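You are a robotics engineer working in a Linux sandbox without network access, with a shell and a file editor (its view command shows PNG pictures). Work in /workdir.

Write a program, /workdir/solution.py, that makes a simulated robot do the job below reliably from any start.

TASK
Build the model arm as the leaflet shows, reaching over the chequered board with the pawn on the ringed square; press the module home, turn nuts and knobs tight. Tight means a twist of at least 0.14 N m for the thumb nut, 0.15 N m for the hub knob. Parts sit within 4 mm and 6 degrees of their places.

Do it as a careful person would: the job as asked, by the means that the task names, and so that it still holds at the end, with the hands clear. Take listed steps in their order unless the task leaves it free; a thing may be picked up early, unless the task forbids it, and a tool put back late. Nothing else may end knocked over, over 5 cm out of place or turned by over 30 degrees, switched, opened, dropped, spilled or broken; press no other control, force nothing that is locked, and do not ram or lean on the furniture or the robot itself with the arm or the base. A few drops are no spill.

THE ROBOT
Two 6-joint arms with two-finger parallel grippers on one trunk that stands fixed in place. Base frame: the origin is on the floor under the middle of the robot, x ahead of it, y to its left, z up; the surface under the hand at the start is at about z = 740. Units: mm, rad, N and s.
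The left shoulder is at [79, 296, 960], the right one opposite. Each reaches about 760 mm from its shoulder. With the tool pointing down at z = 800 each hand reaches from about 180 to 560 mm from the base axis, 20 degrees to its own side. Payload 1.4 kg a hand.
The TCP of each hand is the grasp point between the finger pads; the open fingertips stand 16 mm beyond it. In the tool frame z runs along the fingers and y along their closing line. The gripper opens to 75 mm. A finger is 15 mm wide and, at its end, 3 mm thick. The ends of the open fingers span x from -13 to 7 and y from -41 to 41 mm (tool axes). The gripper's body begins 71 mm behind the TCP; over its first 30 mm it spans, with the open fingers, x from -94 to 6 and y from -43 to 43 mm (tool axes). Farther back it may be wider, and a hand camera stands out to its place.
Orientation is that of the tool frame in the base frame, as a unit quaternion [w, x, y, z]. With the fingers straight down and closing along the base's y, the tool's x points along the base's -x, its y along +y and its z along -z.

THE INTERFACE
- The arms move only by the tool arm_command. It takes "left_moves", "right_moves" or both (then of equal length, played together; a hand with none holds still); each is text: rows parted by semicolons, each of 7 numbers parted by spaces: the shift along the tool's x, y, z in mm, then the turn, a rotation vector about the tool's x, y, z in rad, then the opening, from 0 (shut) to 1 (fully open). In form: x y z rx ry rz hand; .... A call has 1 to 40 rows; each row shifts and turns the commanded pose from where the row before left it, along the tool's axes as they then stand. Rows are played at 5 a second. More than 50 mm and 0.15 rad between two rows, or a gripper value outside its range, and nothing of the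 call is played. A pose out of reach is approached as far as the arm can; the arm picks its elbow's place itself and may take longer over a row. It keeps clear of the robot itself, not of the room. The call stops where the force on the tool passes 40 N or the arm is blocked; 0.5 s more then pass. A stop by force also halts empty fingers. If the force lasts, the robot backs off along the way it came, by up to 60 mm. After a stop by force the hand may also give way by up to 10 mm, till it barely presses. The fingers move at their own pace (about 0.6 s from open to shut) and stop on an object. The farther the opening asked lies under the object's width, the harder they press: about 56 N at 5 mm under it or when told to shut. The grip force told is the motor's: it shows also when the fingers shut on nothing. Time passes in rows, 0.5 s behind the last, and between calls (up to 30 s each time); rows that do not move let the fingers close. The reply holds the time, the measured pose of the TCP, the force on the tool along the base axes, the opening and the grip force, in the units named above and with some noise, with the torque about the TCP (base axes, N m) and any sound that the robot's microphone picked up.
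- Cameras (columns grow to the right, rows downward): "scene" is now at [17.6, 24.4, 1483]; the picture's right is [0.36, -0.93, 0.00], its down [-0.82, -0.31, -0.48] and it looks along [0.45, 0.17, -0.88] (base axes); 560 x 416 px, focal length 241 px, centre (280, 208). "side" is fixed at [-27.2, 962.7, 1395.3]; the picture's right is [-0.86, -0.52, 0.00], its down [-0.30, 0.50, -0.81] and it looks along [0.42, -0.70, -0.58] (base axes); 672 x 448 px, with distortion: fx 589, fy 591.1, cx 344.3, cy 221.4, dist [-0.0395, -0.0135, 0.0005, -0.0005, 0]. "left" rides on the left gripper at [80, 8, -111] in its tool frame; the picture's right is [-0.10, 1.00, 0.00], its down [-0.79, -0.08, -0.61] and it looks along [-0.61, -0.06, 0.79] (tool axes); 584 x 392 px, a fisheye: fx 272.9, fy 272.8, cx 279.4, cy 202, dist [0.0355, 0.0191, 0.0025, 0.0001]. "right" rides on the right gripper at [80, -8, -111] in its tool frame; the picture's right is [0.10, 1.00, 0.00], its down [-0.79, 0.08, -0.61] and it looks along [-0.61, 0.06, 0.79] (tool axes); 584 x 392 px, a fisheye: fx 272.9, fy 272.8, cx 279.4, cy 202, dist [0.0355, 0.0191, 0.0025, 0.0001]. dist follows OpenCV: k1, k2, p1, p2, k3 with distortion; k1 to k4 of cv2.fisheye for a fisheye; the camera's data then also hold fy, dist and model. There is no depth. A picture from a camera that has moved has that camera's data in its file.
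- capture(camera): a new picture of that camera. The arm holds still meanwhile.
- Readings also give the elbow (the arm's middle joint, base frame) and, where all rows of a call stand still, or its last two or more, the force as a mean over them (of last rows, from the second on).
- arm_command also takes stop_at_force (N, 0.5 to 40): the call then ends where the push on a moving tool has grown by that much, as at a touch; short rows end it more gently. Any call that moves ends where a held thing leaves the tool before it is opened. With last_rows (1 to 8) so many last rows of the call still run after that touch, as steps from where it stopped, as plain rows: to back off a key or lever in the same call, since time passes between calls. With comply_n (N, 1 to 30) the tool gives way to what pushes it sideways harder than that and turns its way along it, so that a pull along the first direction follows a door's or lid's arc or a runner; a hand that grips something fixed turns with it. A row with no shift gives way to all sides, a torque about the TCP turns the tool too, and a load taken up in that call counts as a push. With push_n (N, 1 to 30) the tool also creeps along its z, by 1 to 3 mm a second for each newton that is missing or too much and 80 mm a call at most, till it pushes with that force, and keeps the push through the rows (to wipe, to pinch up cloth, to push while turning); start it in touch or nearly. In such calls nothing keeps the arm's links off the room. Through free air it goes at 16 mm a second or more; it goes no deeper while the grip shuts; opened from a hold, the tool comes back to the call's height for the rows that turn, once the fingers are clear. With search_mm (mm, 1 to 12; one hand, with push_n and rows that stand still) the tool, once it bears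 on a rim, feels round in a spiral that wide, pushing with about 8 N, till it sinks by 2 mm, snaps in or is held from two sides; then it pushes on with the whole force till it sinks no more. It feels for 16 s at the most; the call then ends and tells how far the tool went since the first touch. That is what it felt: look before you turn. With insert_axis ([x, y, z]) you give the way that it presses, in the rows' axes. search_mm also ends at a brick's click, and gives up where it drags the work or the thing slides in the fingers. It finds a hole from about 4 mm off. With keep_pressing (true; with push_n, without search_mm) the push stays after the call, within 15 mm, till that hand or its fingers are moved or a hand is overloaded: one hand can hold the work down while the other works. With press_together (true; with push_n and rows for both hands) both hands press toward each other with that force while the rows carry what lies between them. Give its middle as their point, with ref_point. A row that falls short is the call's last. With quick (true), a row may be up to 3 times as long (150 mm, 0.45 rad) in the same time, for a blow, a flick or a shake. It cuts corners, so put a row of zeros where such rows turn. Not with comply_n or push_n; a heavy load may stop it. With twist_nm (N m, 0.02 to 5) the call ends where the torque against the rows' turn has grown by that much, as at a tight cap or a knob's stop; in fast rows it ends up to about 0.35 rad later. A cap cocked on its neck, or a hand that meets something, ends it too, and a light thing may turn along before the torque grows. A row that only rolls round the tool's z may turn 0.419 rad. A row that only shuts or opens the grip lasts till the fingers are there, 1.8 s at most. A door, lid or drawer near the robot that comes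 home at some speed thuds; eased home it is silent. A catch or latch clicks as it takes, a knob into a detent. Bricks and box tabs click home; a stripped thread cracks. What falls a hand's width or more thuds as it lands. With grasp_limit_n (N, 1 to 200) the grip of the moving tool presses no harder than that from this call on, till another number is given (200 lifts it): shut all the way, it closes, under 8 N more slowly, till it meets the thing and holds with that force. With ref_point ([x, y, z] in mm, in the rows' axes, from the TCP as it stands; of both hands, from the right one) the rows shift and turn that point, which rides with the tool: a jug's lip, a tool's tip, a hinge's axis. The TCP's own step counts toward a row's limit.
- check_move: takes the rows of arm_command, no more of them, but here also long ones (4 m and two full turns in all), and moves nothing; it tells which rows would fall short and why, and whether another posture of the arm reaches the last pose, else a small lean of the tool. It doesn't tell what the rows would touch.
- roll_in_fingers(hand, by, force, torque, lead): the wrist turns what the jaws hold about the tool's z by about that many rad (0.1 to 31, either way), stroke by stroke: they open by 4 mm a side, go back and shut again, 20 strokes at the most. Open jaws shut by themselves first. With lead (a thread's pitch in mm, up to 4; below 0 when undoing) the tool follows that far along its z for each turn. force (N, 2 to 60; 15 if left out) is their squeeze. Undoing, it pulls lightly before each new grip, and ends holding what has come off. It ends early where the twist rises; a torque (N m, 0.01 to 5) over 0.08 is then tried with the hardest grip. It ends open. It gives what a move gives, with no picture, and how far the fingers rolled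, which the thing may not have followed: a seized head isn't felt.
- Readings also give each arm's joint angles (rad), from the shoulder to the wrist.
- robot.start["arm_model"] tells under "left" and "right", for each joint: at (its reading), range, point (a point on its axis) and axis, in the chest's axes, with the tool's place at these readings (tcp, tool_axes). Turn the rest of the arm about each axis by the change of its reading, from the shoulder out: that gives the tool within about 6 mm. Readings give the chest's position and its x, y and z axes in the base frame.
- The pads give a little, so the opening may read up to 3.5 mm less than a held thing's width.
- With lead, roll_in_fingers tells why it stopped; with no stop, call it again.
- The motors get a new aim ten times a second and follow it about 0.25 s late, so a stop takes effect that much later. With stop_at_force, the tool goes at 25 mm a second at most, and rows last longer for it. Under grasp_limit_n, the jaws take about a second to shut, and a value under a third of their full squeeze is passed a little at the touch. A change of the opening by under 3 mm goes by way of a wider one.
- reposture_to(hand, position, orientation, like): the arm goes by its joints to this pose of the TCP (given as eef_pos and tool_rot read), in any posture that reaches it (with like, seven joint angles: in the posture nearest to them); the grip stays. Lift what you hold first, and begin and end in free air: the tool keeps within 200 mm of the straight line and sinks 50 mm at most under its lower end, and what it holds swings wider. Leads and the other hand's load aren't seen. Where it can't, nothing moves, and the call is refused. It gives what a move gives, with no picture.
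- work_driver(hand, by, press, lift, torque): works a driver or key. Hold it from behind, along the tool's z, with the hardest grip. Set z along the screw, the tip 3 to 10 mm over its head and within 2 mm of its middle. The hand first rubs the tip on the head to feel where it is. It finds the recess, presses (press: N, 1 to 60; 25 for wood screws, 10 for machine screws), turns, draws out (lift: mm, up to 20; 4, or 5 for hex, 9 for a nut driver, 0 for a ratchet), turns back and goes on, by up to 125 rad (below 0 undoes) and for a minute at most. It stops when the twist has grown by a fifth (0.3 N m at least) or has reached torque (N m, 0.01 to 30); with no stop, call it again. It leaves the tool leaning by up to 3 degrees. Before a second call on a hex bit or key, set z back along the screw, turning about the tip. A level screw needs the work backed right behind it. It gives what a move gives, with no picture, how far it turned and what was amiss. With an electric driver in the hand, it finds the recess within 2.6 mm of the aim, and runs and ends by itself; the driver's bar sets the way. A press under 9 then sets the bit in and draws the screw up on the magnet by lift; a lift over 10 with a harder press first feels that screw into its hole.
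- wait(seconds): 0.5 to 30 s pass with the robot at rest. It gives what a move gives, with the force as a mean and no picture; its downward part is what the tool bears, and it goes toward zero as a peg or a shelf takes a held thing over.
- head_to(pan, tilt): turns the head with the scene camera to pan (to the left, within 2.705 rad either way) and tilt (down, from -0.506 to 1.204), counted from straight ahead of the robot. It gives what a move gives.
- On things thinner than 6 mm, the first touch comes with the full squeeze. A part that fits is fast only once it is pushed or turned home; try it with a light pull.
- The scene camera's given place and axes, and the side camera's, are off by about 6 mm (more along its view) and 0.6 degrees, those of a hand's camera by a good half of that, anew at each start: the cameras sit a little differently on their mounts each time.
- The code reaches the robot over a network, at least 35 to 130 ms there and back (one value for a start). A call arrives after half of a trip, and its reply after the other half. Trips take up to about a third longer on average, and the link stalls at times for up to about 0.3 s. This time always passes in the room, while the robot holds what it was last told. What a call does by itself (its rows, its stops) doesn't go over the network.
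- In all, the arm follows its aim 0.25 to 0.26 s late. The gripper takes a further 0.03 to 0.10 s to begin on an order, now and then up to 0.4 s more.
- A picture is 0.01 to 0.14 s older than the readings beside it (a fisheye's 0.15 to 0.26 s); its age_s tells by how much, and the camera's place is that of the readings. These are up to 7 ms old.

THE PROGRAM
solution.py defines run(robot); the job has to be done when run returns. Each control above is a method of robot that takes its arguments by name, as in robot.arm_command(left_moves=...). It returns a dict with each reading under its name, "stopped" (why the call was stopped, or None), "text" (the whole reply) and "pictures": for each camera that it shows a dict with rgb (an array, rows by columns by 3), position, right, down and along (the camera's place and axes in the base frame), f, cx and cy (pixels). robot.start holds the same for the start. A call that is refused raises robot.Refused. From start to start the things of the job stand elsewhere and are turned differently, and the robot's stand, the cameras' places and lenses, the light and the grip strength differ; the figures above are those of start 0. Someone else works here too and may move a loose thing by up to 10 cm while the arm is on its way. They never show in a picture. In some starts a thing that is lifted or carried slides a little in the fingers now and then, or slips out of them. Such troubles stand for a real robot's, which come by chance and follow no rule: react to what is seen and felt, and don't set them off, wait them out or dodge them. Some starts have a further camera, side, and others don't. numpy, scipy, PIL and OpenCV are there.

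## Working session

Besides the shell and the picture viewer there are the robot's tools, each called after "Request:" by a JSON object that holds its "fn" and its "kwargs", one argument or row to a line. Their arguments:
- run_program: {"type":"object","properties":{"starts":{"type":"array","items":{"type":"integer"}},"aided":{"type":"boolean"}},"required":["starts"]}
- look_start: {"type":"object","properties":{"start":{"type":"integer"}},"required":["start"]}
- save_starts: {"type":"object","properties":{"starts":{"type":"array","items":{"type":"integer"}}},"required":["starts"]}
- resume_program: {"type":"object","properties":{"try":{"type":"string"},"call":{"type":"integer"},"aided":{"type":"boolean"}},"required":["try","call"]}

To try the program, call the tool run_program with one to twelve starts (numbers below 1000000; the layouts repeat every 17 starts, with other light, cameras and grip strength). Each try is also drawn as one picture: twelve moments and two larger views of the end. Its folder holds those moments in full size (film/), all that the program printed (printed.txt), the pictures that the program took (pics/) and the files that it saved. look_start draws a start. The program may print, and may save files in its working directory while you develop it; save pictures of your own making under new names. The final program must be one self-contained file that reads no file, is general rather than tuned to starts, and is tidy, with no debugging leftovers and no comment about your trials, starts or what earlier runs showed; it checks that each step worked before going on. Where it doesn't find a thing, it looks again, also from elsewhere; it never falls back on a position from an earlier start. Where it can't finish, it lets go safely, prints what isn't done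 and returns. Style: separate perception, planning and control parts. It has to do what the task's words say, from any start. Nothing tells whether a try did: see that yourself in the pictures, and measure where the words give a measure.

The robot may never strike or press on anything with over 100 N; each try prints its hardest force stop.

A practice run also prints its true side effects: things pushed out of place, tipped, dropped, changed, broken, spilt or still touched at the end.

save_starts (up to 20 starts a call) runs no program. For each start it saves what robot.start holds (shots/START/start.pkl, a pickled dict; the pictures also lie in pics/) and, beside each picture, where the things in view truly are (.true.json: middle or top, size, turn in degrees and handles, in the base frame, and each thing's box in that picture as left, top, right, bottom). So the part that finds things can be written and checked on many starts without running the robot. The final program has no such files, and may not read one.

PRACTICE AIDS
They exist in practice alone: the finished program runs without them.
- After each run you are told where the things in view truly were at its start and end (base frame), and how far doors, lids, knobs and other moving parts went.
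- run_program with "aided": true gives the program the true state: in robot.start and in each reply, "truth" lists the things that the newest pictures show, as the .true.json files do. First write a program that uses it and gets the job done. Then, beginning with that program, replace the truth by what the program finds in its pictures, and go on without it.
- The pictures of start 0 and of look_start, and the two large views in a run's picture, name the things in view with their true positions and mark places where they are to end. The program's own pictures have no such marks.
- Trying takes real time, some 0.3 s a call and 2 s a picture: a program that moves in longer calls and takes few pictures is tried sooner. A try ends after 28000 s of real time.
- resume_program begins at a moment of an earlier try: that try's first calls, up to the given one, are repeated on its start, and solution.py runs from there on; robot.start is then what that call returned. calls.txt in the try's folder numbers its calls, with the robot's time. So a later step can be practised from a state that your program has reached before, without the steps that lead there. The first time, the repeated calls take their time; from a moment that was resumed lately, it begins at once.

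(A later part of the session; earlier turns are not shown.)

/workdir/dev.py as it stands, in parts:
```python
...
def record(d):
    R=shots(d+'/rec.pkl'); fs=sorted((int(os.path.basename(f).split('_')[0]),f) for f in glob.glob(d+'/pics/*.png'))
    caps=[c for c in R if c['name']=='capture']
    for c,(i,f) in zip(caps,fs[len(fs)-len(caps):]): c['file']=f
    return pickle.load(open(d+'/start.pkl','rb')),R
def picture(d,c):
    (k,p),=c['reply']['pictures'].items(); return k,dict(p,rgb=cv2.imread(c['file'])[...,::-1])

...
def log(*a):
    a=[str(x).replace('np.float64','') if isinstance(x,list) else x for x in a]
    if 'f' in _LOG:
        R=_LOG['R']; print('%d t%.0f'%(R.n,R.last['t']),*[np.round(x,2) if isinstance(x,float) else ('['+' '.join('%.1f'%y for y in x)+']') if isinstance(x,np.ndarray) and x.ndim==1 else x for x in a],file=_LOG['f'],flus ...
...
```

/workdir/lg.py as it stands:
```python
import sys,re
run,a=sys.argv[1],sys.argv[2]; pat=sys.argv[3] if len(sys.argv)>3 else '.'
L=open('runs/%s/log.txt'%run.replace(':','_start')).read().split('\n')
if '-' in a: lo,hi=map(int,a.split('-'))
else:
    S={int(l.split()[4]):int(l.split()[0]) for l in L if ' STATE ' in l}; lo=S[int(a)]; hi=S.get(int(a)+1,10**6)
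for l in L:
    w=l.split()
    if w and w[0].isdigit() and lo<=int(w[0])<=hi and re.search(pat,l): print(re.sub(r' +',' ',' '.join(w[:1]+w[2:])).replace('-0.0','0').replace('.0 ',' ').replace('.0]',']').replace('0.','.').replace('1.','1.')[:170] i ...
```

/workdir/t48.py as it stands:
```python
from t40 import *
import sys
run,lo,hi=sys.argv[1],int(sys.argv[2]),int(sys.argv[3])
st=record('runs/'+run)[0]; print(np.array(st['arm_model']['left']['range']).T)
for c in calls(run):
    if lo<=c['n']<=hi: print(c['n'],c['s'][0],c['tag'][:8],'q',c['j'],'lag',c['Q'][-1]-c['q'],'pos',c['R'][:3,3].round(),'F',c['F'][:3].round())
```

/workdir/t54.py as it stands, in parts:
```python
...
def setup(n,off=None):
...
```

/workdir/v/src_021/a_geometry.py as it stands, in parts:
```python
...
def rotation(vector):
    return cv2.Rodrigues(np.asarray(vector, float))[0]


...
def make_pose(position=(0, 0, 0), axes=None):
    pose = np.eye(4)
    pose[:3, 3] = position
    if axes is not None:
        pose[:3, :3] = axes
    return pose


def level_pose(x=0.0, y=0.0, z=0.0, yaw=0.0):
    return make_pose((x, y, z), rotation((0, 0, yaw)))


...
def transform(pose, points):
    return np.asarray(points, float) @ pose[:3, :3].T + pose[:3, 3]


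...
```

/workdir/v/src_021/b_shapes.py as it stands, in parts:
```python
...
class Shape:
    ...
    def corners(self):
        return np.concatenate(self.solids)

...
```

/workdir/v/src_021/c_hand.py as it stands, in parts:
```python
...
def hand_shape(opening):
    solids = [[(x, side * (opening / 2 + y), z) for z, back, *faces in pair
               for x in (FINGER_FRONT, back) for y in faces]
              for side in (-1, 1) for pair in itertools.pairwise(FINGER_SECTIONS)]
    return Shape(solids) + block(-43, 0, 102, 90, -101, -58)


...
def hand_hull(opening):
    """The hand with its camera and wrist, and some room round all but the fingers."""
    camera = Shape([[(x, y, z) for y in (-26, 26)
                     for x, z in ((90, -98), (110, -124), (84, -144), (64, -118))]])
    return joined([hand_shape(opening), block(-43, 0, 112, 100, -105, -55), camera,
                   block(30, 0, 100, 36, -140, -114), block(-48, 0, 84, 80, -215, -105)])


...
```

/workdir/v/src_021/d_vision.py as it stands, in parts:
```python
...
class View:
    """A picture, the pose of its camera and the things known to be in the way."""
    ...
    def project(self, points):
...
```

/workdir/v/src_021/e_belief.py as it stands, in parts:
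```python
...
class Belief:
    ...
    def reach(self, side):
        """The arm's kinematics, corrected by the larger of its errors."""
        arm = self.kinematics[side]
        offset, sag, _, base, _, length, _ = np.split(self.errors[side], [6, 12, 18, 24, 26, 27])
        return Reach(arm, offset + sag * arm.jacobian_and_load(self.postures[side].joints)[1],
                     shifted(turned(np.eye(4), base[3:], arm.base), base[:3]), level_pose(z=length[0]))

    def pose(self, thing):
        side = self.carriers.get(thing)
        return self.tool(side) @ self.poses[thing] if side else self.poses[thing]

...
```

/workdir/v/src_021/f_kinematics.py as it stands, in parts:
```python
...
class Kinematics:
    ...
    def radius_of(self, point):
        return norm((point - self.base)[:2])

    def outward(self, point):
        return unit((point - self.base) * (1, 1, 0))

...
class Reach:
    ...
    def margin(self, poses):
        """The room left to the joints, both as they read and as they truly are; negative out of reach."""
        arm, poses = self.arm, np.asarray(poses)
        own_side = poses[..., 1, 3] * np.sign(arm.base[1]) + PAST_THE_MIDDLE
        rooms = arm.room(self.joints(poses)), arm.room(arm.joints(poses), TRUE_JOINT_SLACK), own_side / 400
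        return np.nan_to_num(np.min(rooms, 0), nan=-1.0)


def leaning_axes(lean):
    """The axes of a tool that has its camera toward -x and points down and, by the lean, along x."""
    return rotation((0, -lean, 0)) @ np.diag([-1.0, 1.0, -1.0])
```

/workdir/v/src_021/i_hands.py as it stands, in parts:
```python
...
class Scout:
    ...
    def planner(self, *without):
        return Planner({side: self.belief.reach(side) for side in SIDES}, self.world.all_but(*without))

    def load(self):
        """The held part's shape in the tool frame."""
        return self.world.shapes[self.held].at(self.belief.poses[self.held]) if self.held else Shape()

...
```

```bash
cd /workdir; ls runs/020_start5/pics; python lg.py 021:5 36-200 'drag|truth|found|SETB|TEXT|==' | cut -c1-160 | head -50; python - <<'E'
import json,glob
for n in range(17):
    f=glob.glob('/workdir/shots/%d/pics/*scene.true.json'%n)
    if not f: print(n,'none'); continue
    T=json.load(open(f[0])); T=T if isinstance(T,list) else T.get('things',T)
    d={t['name']:t for t in T}
    print(n,[(k[:4],d[k]['centre'][:2],d[k].get('yaw')) for k in ('chequered baseboard','push rod','clamp bar','upper arm','forearm') if k in d])
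E
```

```text
000_left.json
000_left.png
000_right.json
000_right.png
000_scene.json
000_scene.png
000_side.json
000_side.png
36 == fetch shoulder knob left 1.13 Grip(x=0, y=0, across='y', width=25, tip=4, cost=0, swing=0, roll=.0) [380 297.5 740]
51 drag right [-16.4 -11.4 0] [.5 .5 -.7] [.6 -.8 -0]
58 drag [1.4 1.5 -.6 .1 -.5 .1] 2.76
58 truth push rod err [-1.9 -1.4 .3 -.4] in board [37.1 168.7 3] yaw -169 tilt 0 board [551, 35] -91
59 drag [2.9 5.5 -5.5 .5 -.9 .6] .62
59 truth push rod err [-2.9 -1.4 .3 -.4] in board [37 169.7 3] yaw -169 tilt 0 board [551, 35] -91
67 found push rod [719.7 -4.8 740]
67 drag right [-16.4 -11.4 0] [.5 .5 -.7] [.6 -.8 -0]
73 drag [1.4 -.5 -2 .3 .1 -.4] 3.9
73 truth push rod err [-2.1 -1.2 .3 -.4] in board [36 171.7 3] yaw -169 tilt 0 board [551, 35] -91
74 drag [2.4 4.5 -6.9 .5 -.8 .2] .8
74 truth push rod err [-2.1 -1.2 .3 -.4] in board [36 171.7 3] yaw -169 tilt 0 board [551, 35] -91
82 found push rod [722.9 -3.4 740]
82 drag right [-16.4 -11.4 0] [.5 .5 -.7] [.6 -.8 -0]
88 drag [.7 1.2 -.8 0 .5 .1] 2.68
88 truth push rod err [-2.5 -2.6 .3 -.3] in board [35 174.6 3] yaw -169 tilt 0 board [551, 35] -91
89 drag [3 5.2 -1.1 .4 -.7 .6] 1.62
89 truth push rod err [7.5 2.4 -.7 .7] in board [40.1 164.7 4] yaw -170 tilt 2 board [551, 35] -91
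97 found push rod [716.5 -11.9 740]
97 drag right [-39.9 -3 0] [.5 .4 -.7] [.6 -.8 -0]
103 drag [.9 1.4 -1.1 -0 -.1 -.1] .69
103 truth push rod err [-2.5 -1 .3 -.2] in board [40.1 166.7 3] yaw -169 tilt 0 board [551, 35] -91
104 drag [5.6 -1.8 -5.6 .2 -.8 -.5] 2.49
104 truth push rod err [6.5 -0 -2.7 -.2] in board [41.3 157.7 6] yaw -169 tilt 90 board [551, 35] -91
150 found push rod [705.2 -10 740]
150 drag right [-18.8 -6.8 0] [.5 .4 -.8] [.6 -.8 -0]
156 drag [3.8 1.3 3.2 .1 -.9 .3] 3.73
156 truth push rod err [-5 -3.8 -2.7 -.2] in board [39.2 161.7 6] yaw -169 tilt 90 board [551, 35] -91
157 drag [3.3 2.4 -7.7 -.1 -.4 .8] 3.02
157 truth push rod err [-0 -1.8 .3 -1.2] in board [41.3 156.7 3] yaw -168 tilt 180 board [551, 35] -91
165 found push rod [707.9 -7.6 740]
165 drag right [-25.8 -30.6 0] [.7 .2 -.7] [.3 -.9 -0]
171 drag [.7 .4 -1.2 .1 -.2 .1] 3.8
171 truth push rod err [-2 -1.7 .3 .6] in board [40.2 158.7 3] yaw -168 tilt 180 board [551, 35] -91
172 drag [.5 8.5 -7.3 .5 -.7 1.8] .75
180 found push rod [711.2 -6.4 740]
180 drag right [-25.8 -30.6 0] [.7 .2 -.7] [.3 -.9 -0]
186 drag [.3 1 -.7 .2 -.1 .2] 1.65
186 truth push rod err [-2.2 -2.6 .3 .4] in board [39.2 160.7 3] yaw -168 tilt 180 board [551, 35] -91
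187 drag [-.2 10.5 -7.4 .8 -.3 1.6] .97
187 truth push rod err [6.8 -.6 -2.7 -.6] in board [41.4 151.7 6] yaw -167 tilt 90 board [551, 35] -91
195 found push rod [698.3 -8.8 740]
195 == pawn [('left', (.5), (0, 0, 'y', 9, 10, 0, 0, .0), -12)]
198 SETBACK pawn the part has moved
200 == pawn [('left', (.5), (0, 0, 'y', 9, 10, 0, 0, .0), -12)]
0 [('cheq', [446.0, 176.0], -88.0), ('push', [595.0, -26.0], -93.0), ('clam', [378.0, 456.0], 53.0), ('uppe', [483.0, 598.0], -13.0), ('fore', [417.0, -232.0], 167.0)]
1 [('cheq', [462.0, 173.0], -1.0), ('push', [601.0, -59.0], -111.0), ('clam', [409.0, 396.0], 28.0), ('uppe', [313.0, 566.0], 158.0), ('fore', [324.0, -293.0], -172.0)]
2 [('cheq', [490.0, 33.0], -92.0), ('push', [643.0, -4.0], 78.0), ('clam', [534.0, 468.0], -82.0), ('uppe', [679.0, 389.0], 169.0), ('fore', [391.0, -443.0], 149.0)]
3 [('cheq', [425.0, 174.0], -91.0), ('push', [572.0, 174.0], -82.0), ('clam', [401.0, 397.0], -99.0), ('uppe', [416.0, 555.0], 0.0), ('fore', [349.0, -140.0], 68.0)]
4 [('cheq', [477.0, 163.0], -91.0), ('push', [479.0, 456.0], -173.0), ('clam', [557.0, 571.0], 8.0), ('uppe', [338.0, 573.0], -2.0), ('fore', [335.0, -230.0], 3.0)]
5 [('cheq', [551.0, 35.0], -91.0), ('push', [717.0, -6.0], 99.0), ('clam', [447.0, 519.0], 114.0), ('uppe', [580.0, 416.0], -173.0), ('fore', [447.0, -356.0], -14.0)]
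6 [('cheq', [437.0, 130.0], -90.0), ('push', [579.0, 44.0], -92.0), ('clam', [346.0, 624.0], 155.0), ('uppe', [442.0, 490.0], -1.0), ('fore', [555.0, -313.0], 1.0)]
7 [('cheq', [463.0, 55.0], -87.0), ('push', [616.0, -95.0], -89.0), ('clam', [471.0, 332.0], -54.0), ('uppe', [396.0, 442.0], -167.0), ('fore', [432.0, -354.0], -3.0)]
8 [('cheq', [511.0, -12.0], -91.0), ('push', [655.0, 68.0], 86.0), ('clam', [301.0, 103.0], -133.0), ('uppe', [523.0, 471.0], 67.0), ('fore', [376.0, -448.0], 165.0)]
9 [('cheq', [493.0, 36.0], -88.0), ('push', [628.0, 5.0], -98.0), ('clam', [539.0, 297.0], 137.0), ('uppe', [528.0, 449.0], -2.0), ('fore', [428.0, -473.0], -92.0)]
10 [('cheq', [437.0, -20.0], -90.0), ('push', [564.0, -59.0], -89.0), ('clam', [486.0, 249.0], 64.0), ('uppe', [362.0, 414.0], 126.0), ('fore', [316.0, -489.0], 172.0)]
11 [('cheq', [487.0, 130.0], -90.0), ('push', [643.0, 51.0], 102.0), ('clam', [602.0, 351.0], -122.0), ('uppe', [493.0, 450.0], 11.0), ('fore', [397.0, -278.0], -92.0)]
12 [('cheq', [487.0, 80.0], -90.0), ('push', [663.0, 170.0], 106.0), ('clam', [462.0, 333.0], -136.0), ('uppe', [503.0, 472.0], 4.0), ('fore', [328.0, -296.0], -55.0)]
13 [('cheq', [437.0, 80.0], -90.0), ('push', [598.0, 162.0], 65.0), ('clam', [289.0, 315.0], -48.0), ('uppe', [601.0, 470.0], -13.0), ('fore', [436.0, -278.0], 1.0)]
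14 [('cheq', [537.0, 180.0], -90.0), ('push', [667.0, 111.0], -94.0), ('clam', [723.0, 458.0], -178.0), ('uppe', [483.0, 575.0], 1.0), ('fore', [432.0, -213.0], 83.0)]
15 [('cheq', [481.0, 17.0], -85.0), ('push', [640.0, 29.0], -112.0), ('clam', [672.0, 363.0], 113.0), ('uppe', [396.0, 392.0], 178.0), ('fore', [487.0, -307.0], 113.0)]
16 [('cheq', [449.0, 141.0], -94.0), ('push', [584.0, 44.0], 85.0), ('clam', [552.0, 367.0], 110.0), ('uppe', [512.0, 436.0], -3.0), ('fore', [496.0, -339.0], 92.0)]
```

```bash
cd /workdir; python - <<'E'
import cv2
a=cv2.imread('runs/020_start5/pics/000_side.png'); b=cv2.imread('shots/5/pics/000_scene.png')
import glob; print(glob.glob('shots/5/pics/*.png'))
s=cv2.imread('shots/5/pics/000_side.png'); 
cv2.imwrite('v/a.png',cv2.resize(s if s is not None else a,None,fx=1.8,fy=1.8,interpolation=cv2.INTER_CUBIC))
E
```

```text
['shots/5/pics/000_scene.png', 'shots/5/pics/000_left.png', 'shots/5/pics/000_right.png', 'shots/5/pics/000_side.png']
```

View /workdir/v/a.png

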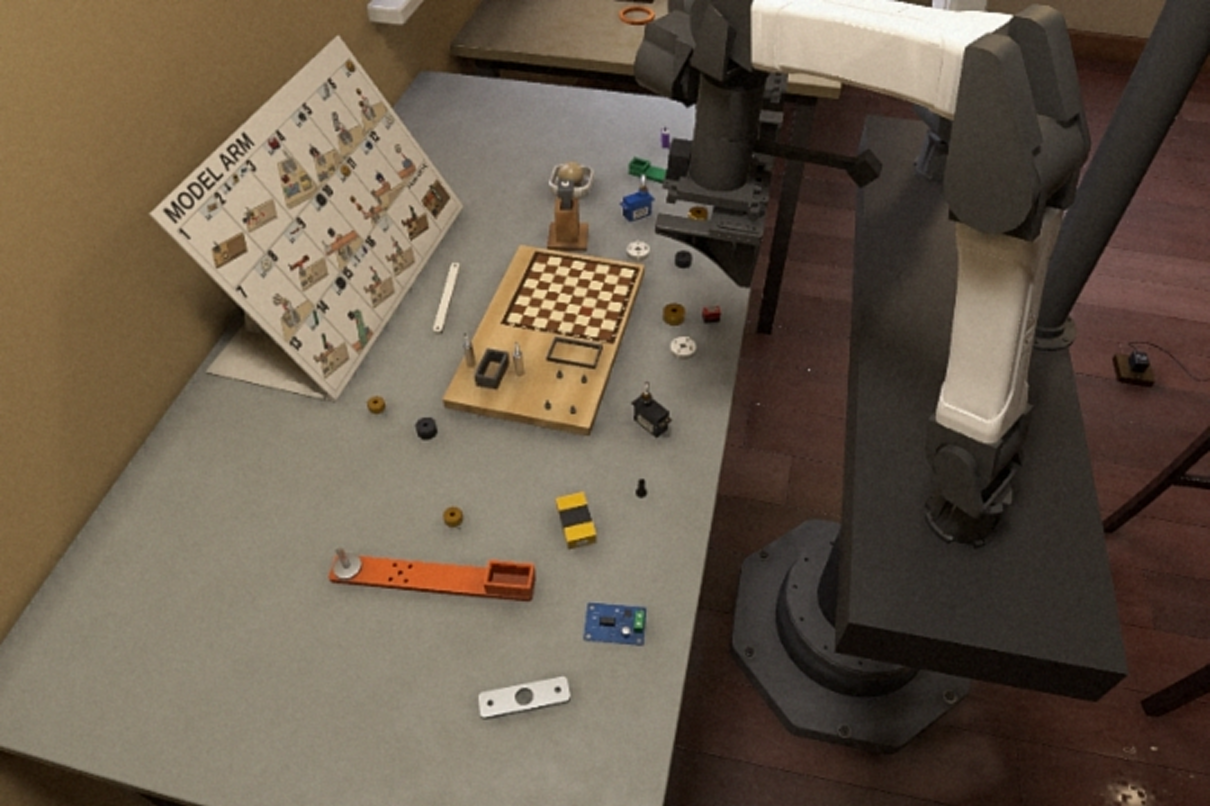

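```bash
cd /workdir; cat > t65.py <<'E'
from t54 import *
b=setup(5); P=b.belief.pose('push rod'); P=level_pose(717,-6,740,99*DEG); pl=b.planner('push rod')
tips=hand_shape(0).corners[hand_shape(0).corners[:,2]>15]
for s,x in (('left',64),('right',-64)):
    re=b.belief.reach(s)
    for behind,h in ((0,6.6),(4,3),(8,1.5),(12,1.5),(16,1.5)):
        spot=transform(P,(x,-6-behind,h)); out=re.arm.outward(spot); C=[];T=[]
        for lean,yaw,roll in itertools.product(range(34,58,2),range(-40,41,8),range(-120,121,15)):
            ax=rotation(UP*(np.arctan2(out[1],out[0])+yaw*DEG))@leaning_axes(lean*DEG)@rotation(UP*roll*DEG)
            T.append(make_pose(spot-min(tips@ax.T,key=UP.dot),ax)); C.append((lean,yaw,roll))
        T=np.array(T); m=re.margin(T); ok=[(round(m[i],2),C[i],round(g,1)) for i in np.argsort(-m) if m[i]>-.25 and (g:=pl.obstacles.gap(hand_hull(0),T[i],4))>0]
        print(s,behind,round(re.arm.radius_of(spot)),len(ok),str(ok[:3]).replace('np.float64',''))
E
python t65.py
```

```text
left 0 696 35 [((0.43), (46, -8, 90), (2.8)), ((0.38), (46, -16, 75), (2.0)), ((0.37), (44, -8, 90), 4)]
left 4 700 15 [((0.32), (44, -8, 90), (1.9)), ((0.22), (44, -16, 75), (0.7)), ((0.21), (42, -8, 90), (3.0))]
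left 8 703 4 [((0.26), (44, -8, 90), (0.6)), ((0.13), (42, -8, 90), (1.5)), ((0.11), (44, 0, 90), (0.6))]
left 12 707 4 [((0.19), (44, -8, 90), (0.6)), ((0.02), (42, -8, 90), (0.8)), ((-0.01), (44, 0, 90), (0.6))]
left 16 710 2 [((0.04), (48, -16, 60), (1.5)), ((0.03), (46, -8, 75), (1.0))]
right 0 712 99 [((0.44), (56, 16, -60), (0.6)), ((0.4), (52, 16, -75), (1.9)), ((0.37), (54, 16, -60), (2.4))]
right 4 716 69 [((0.38), (56, 16, -60), (0.6)), ((0.34), (52, 16, -75), (0.3)), ((0.31), (54, 16, -60), (2.6))]
right 8 720 41 [((0.32), (56, 16, -60), (1.2)), ((0.28), (52, -16, 75), (0.9)), ((0.28), (52, 16, -75), (0.4))]
right 12 724 34 [((0.3), (54, 16, -75), (0.1)), ((0.26), (56, 16, -60), (1.5)), ((0.25), (54, 8, -75), (1.2))]
right 16 728 26 [((0.26), (56, 8, -75), (0.7)), ((0.23), (54, 16, -75), (1.1)), ((0.21), (52, -24, 90), (1.1))]
```

```bash
cd /workdir; python lg.py 021:0 19 '==|SETB|TEXT|shut|descend|found' | cut -c1-170 | head -40; echo; python lg.py 021:16 0-2000 '(==|SETB|see).*push rod' | cut -c1-170; python lg.py 021:2 0-2000 '(==|SETB|see).*push rod' | cut -c1-170; grep -h "== \(fetch \)\?push rod" runs/021_*/log.txt | cut -c1-200
```

```text
736 == push rod [('left', (2.6), (-25, 0, 'y', 12, 1.2, (1.3), 0, .22), 32)]
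736 SETBACK push rod there is no free way
738 == push rod [('left', (2.6), (-25, 0, 'y', 12, 1.2, (1.3), 0, .22), 32)]
738 SETBACK push rod there is no free way
740 == push rod [('left', (2.6), (-25, 0, 'y', 12, 1.2, (1.3), 0, .22), 32)]
743 descend [1 -.9 12.7 -.1 -.2 0] -.2
744 descend [-.2 .1 4.4 -0 .1 0] .07
745 descend [.5 0 -.9 0 .1 0] 2.06
746 shut 10.7 12
747 SETBACK push rod there is no free way
749 SETBACK push rod there is no free way
751 SETBACK push rod there is no free way
771 == push rod [('left', (.3), (0, 0, 'y', 12, 1.2, (.0), 0, .0), 16)]
774 descend [1.1 -2 12.4 -.4 -.4 .2] .63
775 descend [.5 -.6 6.2 -.4 -.3 0] 1.47
776 descend [-.9 -0 -.9 0 -.1 -.1] 2.24
777 shut 10.7 12
795 descend [-.9 .5 7.3 -.1 .2 -0] .51
796 descend [-.1 .2 4.1 0 -.1 .1] .41
797 descend [-.2 .5 .1 -.1 .2 .1] 1.07
798 shut 30.4 31

36 == fetch push rod left 1.1 Grip(x=0, y=0, across='y', width=12, tip=1.2, cost=np.float64(.8), swing=0, roll=-.22) [397.5 327.5 740]
38 see push rod .83/.83 n134 s0 [.8 -1.3 -0 -0 0 -0]
43 SETBACK push rod the fingers have missed the part
46 == fetch push rod left 1.12 Grip(x=0, y=0, across='y', width=12, tip=1.2, cost=np.float64(.8), swing=0, roll=-.22) [397.5 327.5 740]
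48 see push rod .19/.89 n116 s3 [-.5 -0 -.2 -0 0 .1] [13.4 -2.7 -.2 -0 0 5.8]
48 SETBACK push rod the part has moved
50 == fetch push rod left 1.14 Grip(x=0, y=0, across='y', width=12, tip=1.2, cost=np.float64(.8), swing=0, roll=-.22) [397.5 327.5 740]
52 see push rod .83/.84 n131 s1 [.2 -.3 0 -0 -0 -.1]
817 == push rod [('left', (.4), (0, 0, 'y', 12, 1.2, (.0), 0, .0), 16)]
819 see push rod .84/.79 n134 s1 [-2.2 .6 0 -0 0 -.4]
827 see push rod .83/.82 n87 s5 [-2 .1 -.4 -.2 -1 .2]
844 see push rod .81/.81 n86 s0 [-.3 0 .3 -.1 .2 -.2]
854 see push rod .87/.86 n130 s10 [1 .3 1.9 .1 -1.3 .5]
36 == fetch push rod right 2.79 Grip(x=0, y=0, across='y', width=12, tip=1.2, cost=np.float64(1.0954451150103321), swing=-.6283185307179586, roll=.0) [380 -312.5 740]
38 see push rod .86/.86 n115 s1 [-.2 .3 .3 -0 -.1 .1]
42 SETBACK push rod the fingers have missed the part
45 == fetch push rod right 2.79 Grip(x=0, y=0, across='y', width=12, tip=1.2, cost=np.float64(1.0954451150103321), swing=-.6283185307179586, roll=.0) [380 -312.5 740]
47 see push rod .19/.84 n112 s0 [-0 -.3 -0 0 0 -0] [1.4 6.6 0 -0 0 -14.7]
47 SETBACK push rod the part has moved
49 == fetch push rod right 2.59 Grip(x=-25, y=0, across='y', width=12, tip=1.2, cost=np.float64(1.3), swing=0, roll=-.22) [447.5 -147.5 740]
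51 see push rod .91/.91 n134 s2 [.1 -.1 .3 0 -.1 -.1]
1027 == push rod [('right', (1.1), (0, 0, 'y', 12, 1.2, (.0), 0, .0), 32)]
1029 see push rod .89/.89 n134 s1 [.6 1.2 .3 -0 .1 .1]
1037 see push rod .73/.72 n88 s0 [-0 -.1 -0 .1 -0 .2]
1047 see push rod .83/.85 n124 s11 [-1.9 -1.2 2 .4 -.6 -.1]
736 t1305 == push rod [('left', (2.6), (-25, 0, 'y', 12, 1.2, (1.3), 0.0, 0.22), 32)]
738 t1310 == push rod [('left', (2.6), (-25, 0, 'y', 12, 1.2, (1.3), 0.0, 0.22), 32)]
740 t1315 == push rod [('left', (2.6), (-25, 0, 'y', 12, 1.2, (1.3), 0.0, 0.22), 32)]
771 t1359 == push rod [('left', (0.3), (0, 0, 'y', 12, 1.2, (0.0), 0.0, 0.0), 16)]
36 t46 == fetch push rod right 0.26 Grip(x=0, y=0, across='y', width=12, tip=1.2, cost=np.float64(0.0), swing=0.0, roll=0.0) [347.5 -272.5 740.0]
785 t1438 == push rod [('right', (0.3), (0, 0, 'y', 12, 1.2, (0.0), 0.0, 0.0), 16)]
1029 t1906 == push rod [('left', (3.1), (0, 0, 'y', 12, 1.2, (0.89), 0.42, 0.0), 45)]
737 t1396 == push rod [('left', (1.6), (0, 0, 'y', 12, 1.2, (0.8), 0.0, 0.22), 24)]
66 t162 == fetch push rod left 3.67 Grip(x=-25, y=0, across='y', width=12, tip=1.2, cost=np.float64(1.932455532033676), swing=0.20943951023931956, roll=0.22) [482.5 -40.0 740.0]
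36 t46 == fetch push rod right 3.04 Grip(x=-25, y=0, across='y', width=12, tip=1.2, cost=np.float64(0.5), swing=0.0, roll=0.0) [370.0 -300.0 740.0]
907 t1641 == push rod [('right', (0.6), (0, 0, 'y', 12, 1.2, (0.0), 0.0, 0.0), 24)]
36 t46 == fetch push rod left 1.1 Grip(x=0, y=0, across='y', width=12, tip=1.2, cost=np.float64(0.8), swing=0.0, roll=-0.22) [397.5 327.5 740.0]
46 t91 == fetch push rod left 1.12 Grip(x=0, y=0, across='y', width=12, tip=1.2, cost=np.float64(0.8), swing=0.0, roll=-0.22) [397.5 327.5 740.0]
50 t98 == fetch push rod left 1.14 Grip(x=0, y=0, across='y', width=12, tip=1.2, cost=np.float64(0.8), swing=0.0, roll=-0.22) [397.5 327.5 740.0]
817 t1447 == push rod [('left', (0.4), (0, 0, 'y', 12, 1.2, (0.0), 0.0, 0.0), 16)]
36 t48 == fetch push rod right 2.79 Grip(x=0, y=0, across='y', width=12, tip=1.2, cost=np.float64(1.0954451150103321), swing=-0.6283185307179586, roll=0.0) [380.0 -312.5 740.0]
45 t88 == fetch push rod right 2.79 Grip(x=0, y=0, across='y', width=12, tip=1.2, cost=np.float64(1.0954451150103321), swing=-0.6283185307179586, roll=0.0) [380.0 -312.5 740.0]
49 t96 == fetch push rod right 2.59 Grip(x=-25, y=0, across='y', width=12, tip=1.2, cost=np.float64(1.3), swing=0.0, roll=-0.22) [447.5 -147.5 740.0]
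1027 t1879 == push rod [('right', (1.1), (0, 0, 'y', 12, 1.2, (0.0), 0.0, 0.0), 32)]
36 t46 == fetch push rod left 2.58 Grip(x=0, y=0, across='y', width=12, tip=1.2, cost=np.float64(0.8944271909999159), swing=0.4188790204786391, roll=0.0) [475.0 387.5 740.0]
768 t1385 == push rod [('left', (0.3), (0, 0, 'y', 12, 1.2, (0.0), 0.0, 0.0), 16)]
36 t46 == fetch push rod right 2.59 Grip(x=-25, y=0, across='y', width=12, tip=1.2, cost=np.float64(1.3), swing=0.0, roll=-0.22) [430.0 -147.5 740.0]
993 t1750 == push rod [('right', (1.1), (0, 0, 'y', 12, 1.2, (0.0), 0.0, 0.0), 32)]
```

```bash
cd /workdir; python lg.py 021:16 36-58 | cut -c1-130; python t48.py 021_start16 37 43; python lg.py 021:2 36-44 | cut -c1-130;  python t48.py 021_start2 37 43
```

```text
36 see baseboard .62/.62 n15 s0 [-1 .7 .5 .1 0 .1]
36 missing []
36 STATE 36 0
36 == fetch push rod left 1.1 Grip(x=0, y=0, across='y', width=12, tip=1.2, cost=np.float64(.8), swing=0, roll=-.22) [397.5 327.5 
38 see baseboard .87/.87 n915 s17 [4.3 -1.9 .6 -.2 -.1 .1]
38 see push rod .83/.83 n134 s0 [.8 -1.3 -0 -0 0 -0]
40 descend [6.6 -3.1 12 -.6 -1.2 0] -2.22
41 descend [6.7 -1.7 14.7 -.7 -1.8 .1] 2.96
42 descend [-1.4 1.4 -5.2 .4 .7 .1] .92
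43 shut 0 12
43 SETBACK push rod the fingers have missed the part
46 == fetch push rod left 1.12 Grip(x=0, y=0, across='y', width=12, tip=1.2, cost=np.float64(.8), swing=0, roll=-.22) [397.5 327.5
48 see baseboard .86/.86 n853 s5 [-1.5 .7 .1 -.1 .3 -.1]
48 see push rod .19/.89 n116 s3 [-.5 -0 -.2 -0 0 .1] [13.4 -2.7 -.2 -0 0 5.8]
48 UPSET push rod
48 SETBACK push rod the part has moved
50 == fetch push rod left 1.14 Grip(x=0, y=0, across='y', width=12, tip=1.2, cost=np.float64(.8), swing=0, roll=-.22) [397.5 327.5
52 see baseboard .87/.87 n788 s5 [.5 -1.1 0 -0 0 -0]
52 see push rod .83/.84 n131 s1 [.2 -.3 0 -0 -0 -.1]
53 descend [2.3 -.5 12.1 -.2 -0 0] 1.57
54 descend [2 -.4 8.7 -.4 -.5 .1] -.85
55 descend [2.2 -.4 -1.1 .1 -.1 .1] .48
56 shut 11.1 12
[[-2.58 -1.54  0.    0.03 -1.54  0.03 -2.06]
 [ 3.02  2.06  0.    3.05  1.54  3.11  2.06]]
37 l  q [0.38 1.31 0.56 1.11 1.61 1.85] lag [ 0.    0.03 -0.03  0.02  0.    0.  ] pos [582.  50. 779.] F [ 6. -2.  0.]
39 l  q [0.39 1.42 0.38 1.22 1.61 1.85] lag [ 0.    0.01 -0.03 -0.    0.    0.  ] pos [578.  50. 763.] F [-0. -1.  0.]
40 l descend q [0.39 1.42 0.36 1.18 1.61 1.85] lag [-0.   -0.02  0.05 -0.02  0.    0.  ] pos [591.  44. 770.] F [ 4. -2. -2.]
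41 l descend q [0.38 1.36 0.48 1.11 1.61 1.85] lag [0.   0.01 0.01 0.01 0.   0.  ] pos [592.  47. 772.] F [-10.   3.   3.]
42 l descend q [0.39 1.41 0.44 1.15 1.61 1.85] lag [ 0.   -0.01  0.04 -0.02  0.    0.  ] pos [583.  49. 753.] F [-5.  2.  1.]
43 l shut q [0.39 1.42 0.41 1.16 1.61 1.86] lag [ 0.   -0.01  0.05 -0.02 -0.   -0.  ] pos [586.  48. 756.] F [ 2. -1.  0.]
36 see baseboard .92/.92 n324 s1 [-.8 .7 -.8 -.1 .1 .1]
36 missing []
36 STATE 36 0
36 == fetch push rod right 2.79 Grip(x=0, y=0, across='y', width=12, tip=1.2, cost=np.float64(1.0954451150103321), swing=-.6283185
38 see baseboard .79/.79 n588 s1 [.5 -.5 .5 .1 0 .1]
38 see push rod .86/.86 n115 s1 [-.2 .3 .3 -0 -.1 .1]
39 descend [-1.3 -.1 5.7 -.2 .2 -0] -2.01
40 descend [1.3 .7 5.5 -0 -.1 .1] .01
41 descend [-.2 .5 -.7 -.2 .3 .1] 2.63
42 shut 0 12
42 SETBACK push rod the fingers have missed the part
[[-2.58 -1.54  0.    0.03 -1.54  0.03 -2.06]
 [ 3.02  2.06  0.    3.05  1.54  3.11  2.06]]
37 r  q [ 0.43  1.32  0.6   0.51  1.37 -0.23] lag [ 0.    0.02 -0.03  0.02  0.   -0.  ] pos [639.  -7. 787.] F [-0.  0.  2.]
39 r descend q [ 0.44  1.36  0.59  0.51  1.37 -0.23] lag [ 0.    0.02 -0.03  0.02 -0.   -0.  ] pos [636.  -5. 770.] F [ 9.  4. -2.]
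40 r descend q [ 0.44  1.37  0.57  0.51  1.37 -0.23] lag [ 0.    0.01 -0.01  0.   -0.    0.  ] pos [638.  -4. 770.] F [-4. -2.  0.]
41 r descend q [ 0.44  1.38  0.57  0.51  1.37 -0.23] lag [ 0.    0.    0.02 -0.02 -0.    0.  ] pos [637.  -5. 763.] F [1. 0. 3.]
42 r shut q [ 0.44  1.37  0.58  0.47  1.37 -0.23] lag [ 0.    0.01  0.    0.02  0.   -0.  ] pos [643.  -2. 770.] F [-2. -2.  1.]
43 r  q [ 0.44  1.37  0.58  0.45  1.37 -0.23] lag [-0.    0.    0.    0.01 -0.    0.  ] pos [645.  -0. 770.] F [-8. -3.  2.]
```

```bash
cd /workdir; sed -n 135,232p src/b_shapes.py; sed -n 1,95p src/d_vision.py; cat > t66.py <<'E'
from dev import *
d='runs/014_start11'; st,R=record(d); ims=[]
for c in R:
    if c['name']=='capture' and 520<c['n']<545:
        k,p=picture(d,c); v=View(p); u=v.project(np.array([432,331,745.])); print(c['n'],k,u)
        x,y=np.clip(u,(70,70),(514,322)).astype(int); ims.append(cv2.resize(p['rgb'][y-70:y+70,x-70:x+70,::-1],(420,420),interpolation=cv2.INTER_CUBIC))
cv2.imwrite('v/a.png',np.hstack(ims[-4:]))
E
python t66.py
```

```text
                  np.concatenate([shape.edges for shape in shapes]),
                  np.concatenate([shape.cones for shape in shapes]))
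    whole.planes = np.concatenate([shape.planes for shape in shapes])
    return whole


def line(start, end, weight=1.0, brighter=(0, 0, 0), spacing=EDGE_SPACING):
    start, end = np.asarray(start, float), np.asarray(end, float)
    length = norm(end - start)
    count = int(np.clip(length / spacing - 0.37, 1, 24 + length / 12.1))
    points = start + np.outer(np.arange(1, count + 1) / (count + 1), end - start)
    return Shape(edges=np.c_[points, np.tile(np.r_[unit(end - start), brighter, weight],
                                             (count, 1))])


def circle(x, y, z, diameter, weight=1.0, outside=0):
    """A level circle; `outside` is 1 where it is brighter outside, -1 where darker."""
    count = max(10, int(np.pi * diameter / EDGE_SPACING))
    angle = np.arange(count) * 2 * np.pi / count
    out = np.c_[np.cos(angle), np.sin(angle), np.zeros(count)]
    return Shape(edges=np.c_[(x, y, z) + out * diameter / 2, np.cross(UP, out), out * outside,
                             np.full(count, weight)])


def rectangle_corners(x, y, z, length, width):
    return np.array([(x + a * length / 2, y + b * width / 2, z)
                     for a, b in ((1, 1), (-1, 1), (-1, -1), (1, -1))])


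def rectangle(x, y, z, length, width, weight=1.0, outside=0, rounding=0.0):
    corners = rectangle_corners(x, y, z, length, width)
    sides = zip(corners, np.roll(corners, -1, 0))
    return joined(line(a + unit(b - a) * rounding, b - unit(b - a) * rounding, weight,
                       np.cross(unit(b - a), UP) * outside) for a, b in sides)


def block(x, y, length, width, low, high):
    """A box without edges."""
    return Shape([np.r_[rectangle_corners(x, y, low, length, width),
                        rectangle_corners(x, y, high, length, width)]])


def box(x, y, length, width, low, high, weight=1.0, rounding=0.0):
    shape = (block(x, y, length, width, low, high)
             + rectangle(x, y, high, length, width, weight, rounding=rounding)
             + rectangle(x, y, low, length, width, weight / 2, rounding=rounding))
    if not rounding:
        shape += joined(line(corner, corner + UP * (high - low), weight)
                        for corner in rectangle_corners(x, y, low, length, width))
    return shape


def pocket(x, y, length, width, wall, low, high):
    """Four walls round an opening of this length and width."""
    outer = box(x, y, length + 2 * wall, width + 2 * wall, low, high)
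    shape = Shape(edges=outer.edges) + rectangle(x, y, high, length, width)
    for side in (-1, 1):
        shape += block(x + side * (length + wall) / 2, y, wall, width + 2 * wall, low, high)
        shape += block(x, y + side * (width + wall) / 2, length + 2 * wall, wall, low, high)
    return shape


def cone(x, y, low, high, low_diameter, high_diameter, weight=1.0):
    angle = np.arange(12) * np.pi / 6
    out = np.c_[np.cos(angle), np.sin(angle), np.zeros(12)]
    return Shape([np.r_[(x, y, low) + out * low_diameter / 2,
                        (x, y, high) + out * high_diameter / 2]],
                 cones=[x, y, low, x, y, high, low_diameter / 2, high_diameter / 2, weight])


def cylinder(x, y, diameter, low, high, weight=1.0):
    return (cone(x, y, low, high, diameter, diameter, weight)
            + circle(x, y, high, diameter, weight) + circle(x, y, low, diameter, weight / 2))


def pin(x, y, diameter, low, high, weight=1.0, top=None):
    """A rod that stands on something; `top` is the diameter of its end, if it tapers."""
    return (cone(x, y, low, high - 0.3, diameter, top or diameter, weight)
            + circle(x, y, high - 0.2, (top or diameter) - 0.3, weight / 2))


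def hole(x, y, z, diameter):
    return circle(x, y, z, diameter, 1.5)


def four(x, y):
    return itertools.product((-x, x), (-y, y))


def chequer(x, y, z, square):
    """The lines between the squares of a chessboard with its middle at x, y."""
    shapes = []
    for row, column in itertools.product(range(8), range(1, 8)):
        sign = 1 if (row + column) % 2 else -1
        a, b = (column - 4) * square, (row - 4) * square
        shapes.append(line((x + a, y + b, z), (x + a, y + b + square, z), 2, (sign, 0, 0), 5))
        shapes.append(line((x + b, y + a, z), (x + b + square, y + a, z), 2, (0, sign, 0), 5))
    return joined(shapes)
# =============================================================================
# Perception: fitting shapes to pictures
# =============================================================================

EDGE_SIGMA = 0.6
EDGE_DIRECTIONS = 12
LENS_CIRCLE = 312


class View:
    """A picture, the pose of its camera and the things known to be in the way."""

    def __init__(self, picture, pose=None):
        self.image = picture["rgb"].astype(np.float32)
        self.focal = np.array([picture["f"], picture.get("fy", picture["f"])])
        self.centre = np.array([picture["cx"], picture["cy"]])
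        self.fisheye = picture.get("model") == "fisheye"
        self.distortion = np.asarray(picture.get("dist", np.zeros(4)), float)
        axes = orthonormal(np.transpose([picture[key] for key in ("right", "down", "along")]))
        self.pose = make_pose(picture["position"], axes) if pose is None else pose
        self.hand = Shape()

    @property
    def eye(self):
        return self.pose[:3, 3]

    def project(self, points):
        local = (points - self.eye) @ self.pose[:3, :3]
        if self.fisheye:
            across = norm(local[..., :2]) + 1e-9
            angle = np.arctan2(across, local[..., 2])
            scale = angle * np.polyval(np.r_[self.distortion[::-1], 1], angle ** 2) / across
        else:
            scale = 1 / np.maximum(local[..., 2], 1e-3)
        return self.centre + self.focal * local[..., :2] * scale[..., None]

    def pixel_rates(self, points):
        """Pixels per mm of each point's motion along the three axes, as N x 3 x 2."""
        return (self.project(points[:, None] + 0.01 * np.eye(3))
                - self.project(points)[:, None]) / 0.01

    def contains(self, pixels, border=4):
        size = np.array(self.image.shape[1::-1])
        inside = ((pixels > border) & (pixels < size - 1 - border)).all(-1)
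        return inside & (norm(pixels - self.centre) < LENS_CIRCLE - border) if self.fisheye else inside

    def colours(self, pixels, interpolation=cv2.INTER_LINEAR):
        return cv2.remap(self.image, pixels.astype(np.float32), None, interpolation,
                         borderMode=cv2.BORDER_REPLICATE)

    def free_pixels(self, shape):
        """A mask of the picture that is 0 where the hand or a placed shape shows."""
        mask = np.ones(self.image.shape[:2], np.uint8)
        for corners in self.hand.solids + shape.solids:
            points = np.linspace(corners[:, None], corners[None], 5).reshape(-1, 3)
            points = points[(points - self.eye) @ self.pose[:3, 2] > 0]
            if len(points):
                cv2.fillConvexPoly(mask, cv2.convexHull(self.project(points).astype(np.int32)), 0)
        return cv2.erode(mask, np.ones((5, 5)))

    @cached_property
    def grain(self):
        """The typical size of the colour slope where there is no edge."""
        smooth = cv2.GaussianBlur(self.image, (0, 0), 0.8)
        return 0.25 + 1.5 * np.percentile(norm(smooth[20:300, 62:-58] - smooth[20:300, 60:-60]) / 2, 35)

    @cached_property
    def detail(self):
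        """How clearly (0 to 255) each pixel lies at something sharper than a shadow."""
        fine = norm(cv2.GaussianBlur(self.image, (0, 0), 1) - cv2.GaussianBlur(self.image, (0, 0), 2))
        noise = 0.15 + np.percentile(fine[20:300, 60:-60], 35)
        return (255 * (cv2.dilate(fine, np.ones((2, 2))) / (2.5 * noise) - 1).clip(0, 1)).astype(np.uint8)

    @cached_property
    def edge_maps(self):
        """For each direction of an edge's normal, how clearly (0 to 255) each pixel shows one."""
        smooth = cv2.GaussianBlur(self.image, (0, 0), 0.8)
        dx, dy = (cv2.Sobel(smooth, cv2.CV_32F, a, 1 - a, scale=1 / 8) for a in (1, 0))
        xx, xy, yy = (cv2.transform(a * b, np.ones((1, 3))) for a, b in ((dx, dx), (dx, dy), (dy, dy)))
        around = cv2.dilate(xx + yy, np.ones((3, 3)))
        floor = np.float32((2.5 * self.grain) ** 2) + 0.3 * (xx + yy) + 0.7 * around
        maps = []
        for angle in np.arange(EDGE_DIRECTIONS, dtype=np.float32) * (2 * np.pi / EDGE_DIRECTIONS):
            aligned = (xx - yy) * np.cos(angle) + 2 * xy * np.sin(angle)
            maps.append(cv2.convertScaleAbs(np.maximum(2 * aligned - xx - yy, 0) / floor, alpha=255))
        return np.array(maps)

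    def visible_edges(self, shape, others):
        """The edge samples of a placed shape that show, with their pixels and normals."""
        edges = shape.edges_from(self.eye)
        edges = edges[self.contains(self.project(edges[:, :3]))]
        for blocker, margin in ((self.hand, 1.2), (shape, -0.05), (others, -0.3)):
            edges = edges[~blocker.hides(edges[:, :3], self.eye, margin)]
        pixels = self.project(edges[:, :3])
        along = unit(self.project(edges[:, :3] + 0.1 * edges[:, 3:6]) - pixels)
522 left [424.89 161.59]
524 left [282.55 150.38]
535 left [226.33 101.78]
537 left [303.96 211.73]
539 left [373.26  90.43]
541 left [562.7  -40.12]
543 left [ 637.32 -198.71]
```

View /workdir/v/a.png

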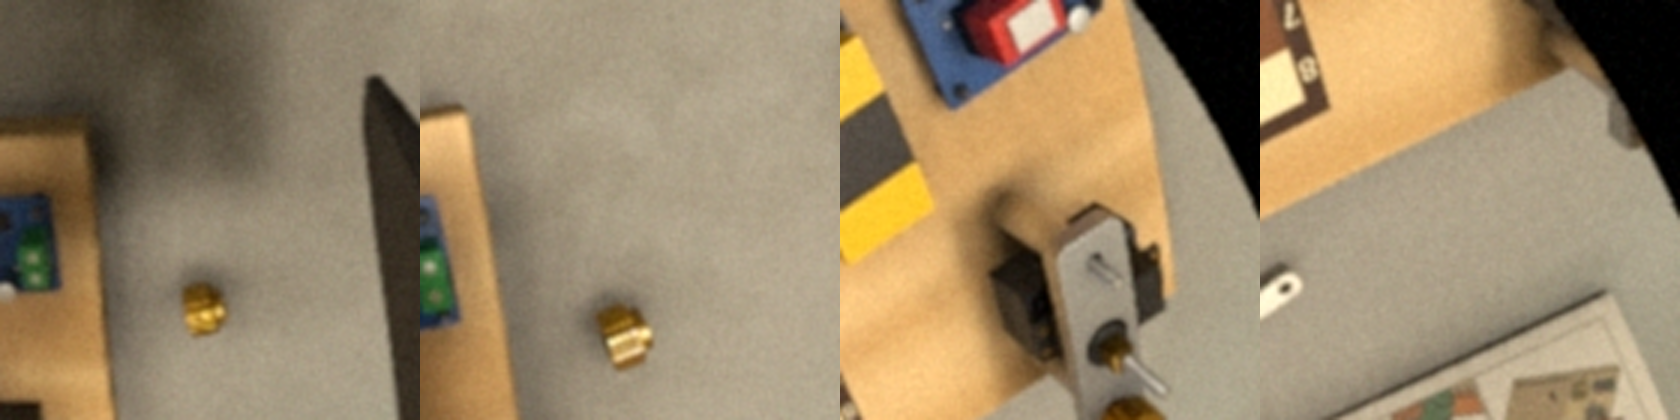

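```bash
cd /workdir; cp -r src v/src_022; sed -n 1,130p src/a_geometry.py
```

```text
"""Builds the model arm kit on its chequered baseboard with a two-armed robot.

Lengths are in mm and angles in rad. A pose is a 4 x 4 matrix. The frame of a
part has its origin under the part's middle or hub, with z up.

The file has five parts: geometry, the kit, perception, planning and control.
"""
import contextlib
import itertools
from dataclasses import dataclass
from functools import cache, cached_property

import cv2
import numpy as np
from scipy.spatial import ConvexHull

cv2.setNumThreads(1)

# =============================================================================
# Geometry
# =============================================================================

DEG = np.pi / 180
UP = np.array([0.0, 0.0, 1.0])


def norm(v):
    return np.linalg.norm(v, axis=-1)


def unit(v):
    v = np.asarray(v, float)
    return v / (norm(v)[..., None] + 1e-12)


def wrap(angle, period=2 * np.pi):
    return (angle + period / 2) % period - period / 2


def rotation(vector):
    return cv2.Rodrigues(np.asarray(vector, float))[0]


def rotation_vector(matrix):
    skew = np.array([matrix[2, 1] - matrix[1, 2], matrix[0, 2] - matrix[2, 0],
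                     matrix[1, 0] - matrix[0, 1]]) / 2
    cosine = (np.trace(matrix[:3, :3]) - 1) / 2
    if cosine < -0.99:
        return cv2.Rodrigues(np.ascontiguousarray(matrix[:3, :3]))[0].ravel()
    return unit(skew) * np.arctan2(norm(skew), cosine)


def orthonormal(matrix):
    u, _, vt = np.linalg.svd(matrix)
    return u @ vt


def make_pose(position=(0, 0, 0), axes=None):
    pose = np.eye(4)
    pose[:3, 3] = position
    if axes is not None:
        pose[:3, :3] = axes
    return pose


def level_pose(x=0.0, y=0.0, z=0.0, yaw=0.0):
    return make_pose((x, y, z), rotation((0, 0, yaw)))


def quaternion_pose(position, quaternion):
    w, *vector = quaternion
    return make_pose(position, rotation(unit(vector) * 2 * np.arctan2(norm(vector), w)))


def inverse(pose):
    return make_pose(-pose[:3, 3] @ pose[:3, :3], pose[:3, :3].T)


def transform(pose, points):
    return np.asarray(points, float) @ pose[:3, :3].T + pose[:3, 3]


def yaw_of(pose):
    return np.arctan2(pose[1, 0] - pose[0, 1], pose[0, 0] + pose[1, 1])


def tilt_of(pose):
    return np.arccos(np.clip(pose[2, 2], -1, 1))


def levelled(pose):
    return level_pose(*pose[:3, 3], yaw_of(pose))


def shifted(pose, shift):
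    return make_pose(pose[:3, 3] + shift, pose[:3, :3])


def raised(pose, height):
    return shifted(pose, UP * height)


def turned(pose, vector, pivot):
    """The pose after a turn by a rotation vector about a point."""
    turn = rotation(vector)
    return make_pose(pivot - turn @ pivot, turn) @ pose


def stepped(pose, step):
    """The pose after a shift and a turn about its own origin, both in outer axes."""
    return make_pose(pose[:3, 3] + step[:3], rotation(step[3:]) @ pose[:3, :3])


def step_between(start, end):
    return np.r_[end[:3, 3] - start[:3, 3], rotation_vector(end[:3, :3] @ start[:3, :3].T)]


def step_carrier(lever):
    """Matrix that refers a small step to a point which lies `lever` farther on."""
    x, y, z = lever
    carrier = np.eye(6)
    carrier[:3, 3:] = (0, z, -y), (-z, 0, x), (y, -x, 0)
    return carrier


def spread(shift, turn_deg, axes=None):
    """Covariance of a step, from standard deviations along and about some axes."""
    sigma = np.r_[np.ones(3) * shift, np.ones(3) * turn_deg * DEG]
    basis = np.kron(np.eye(2), np.eye(3) if axes is None else axes[:3, :3])
    return basis @ np.diag(sigma ** 2) @ basis.T
```

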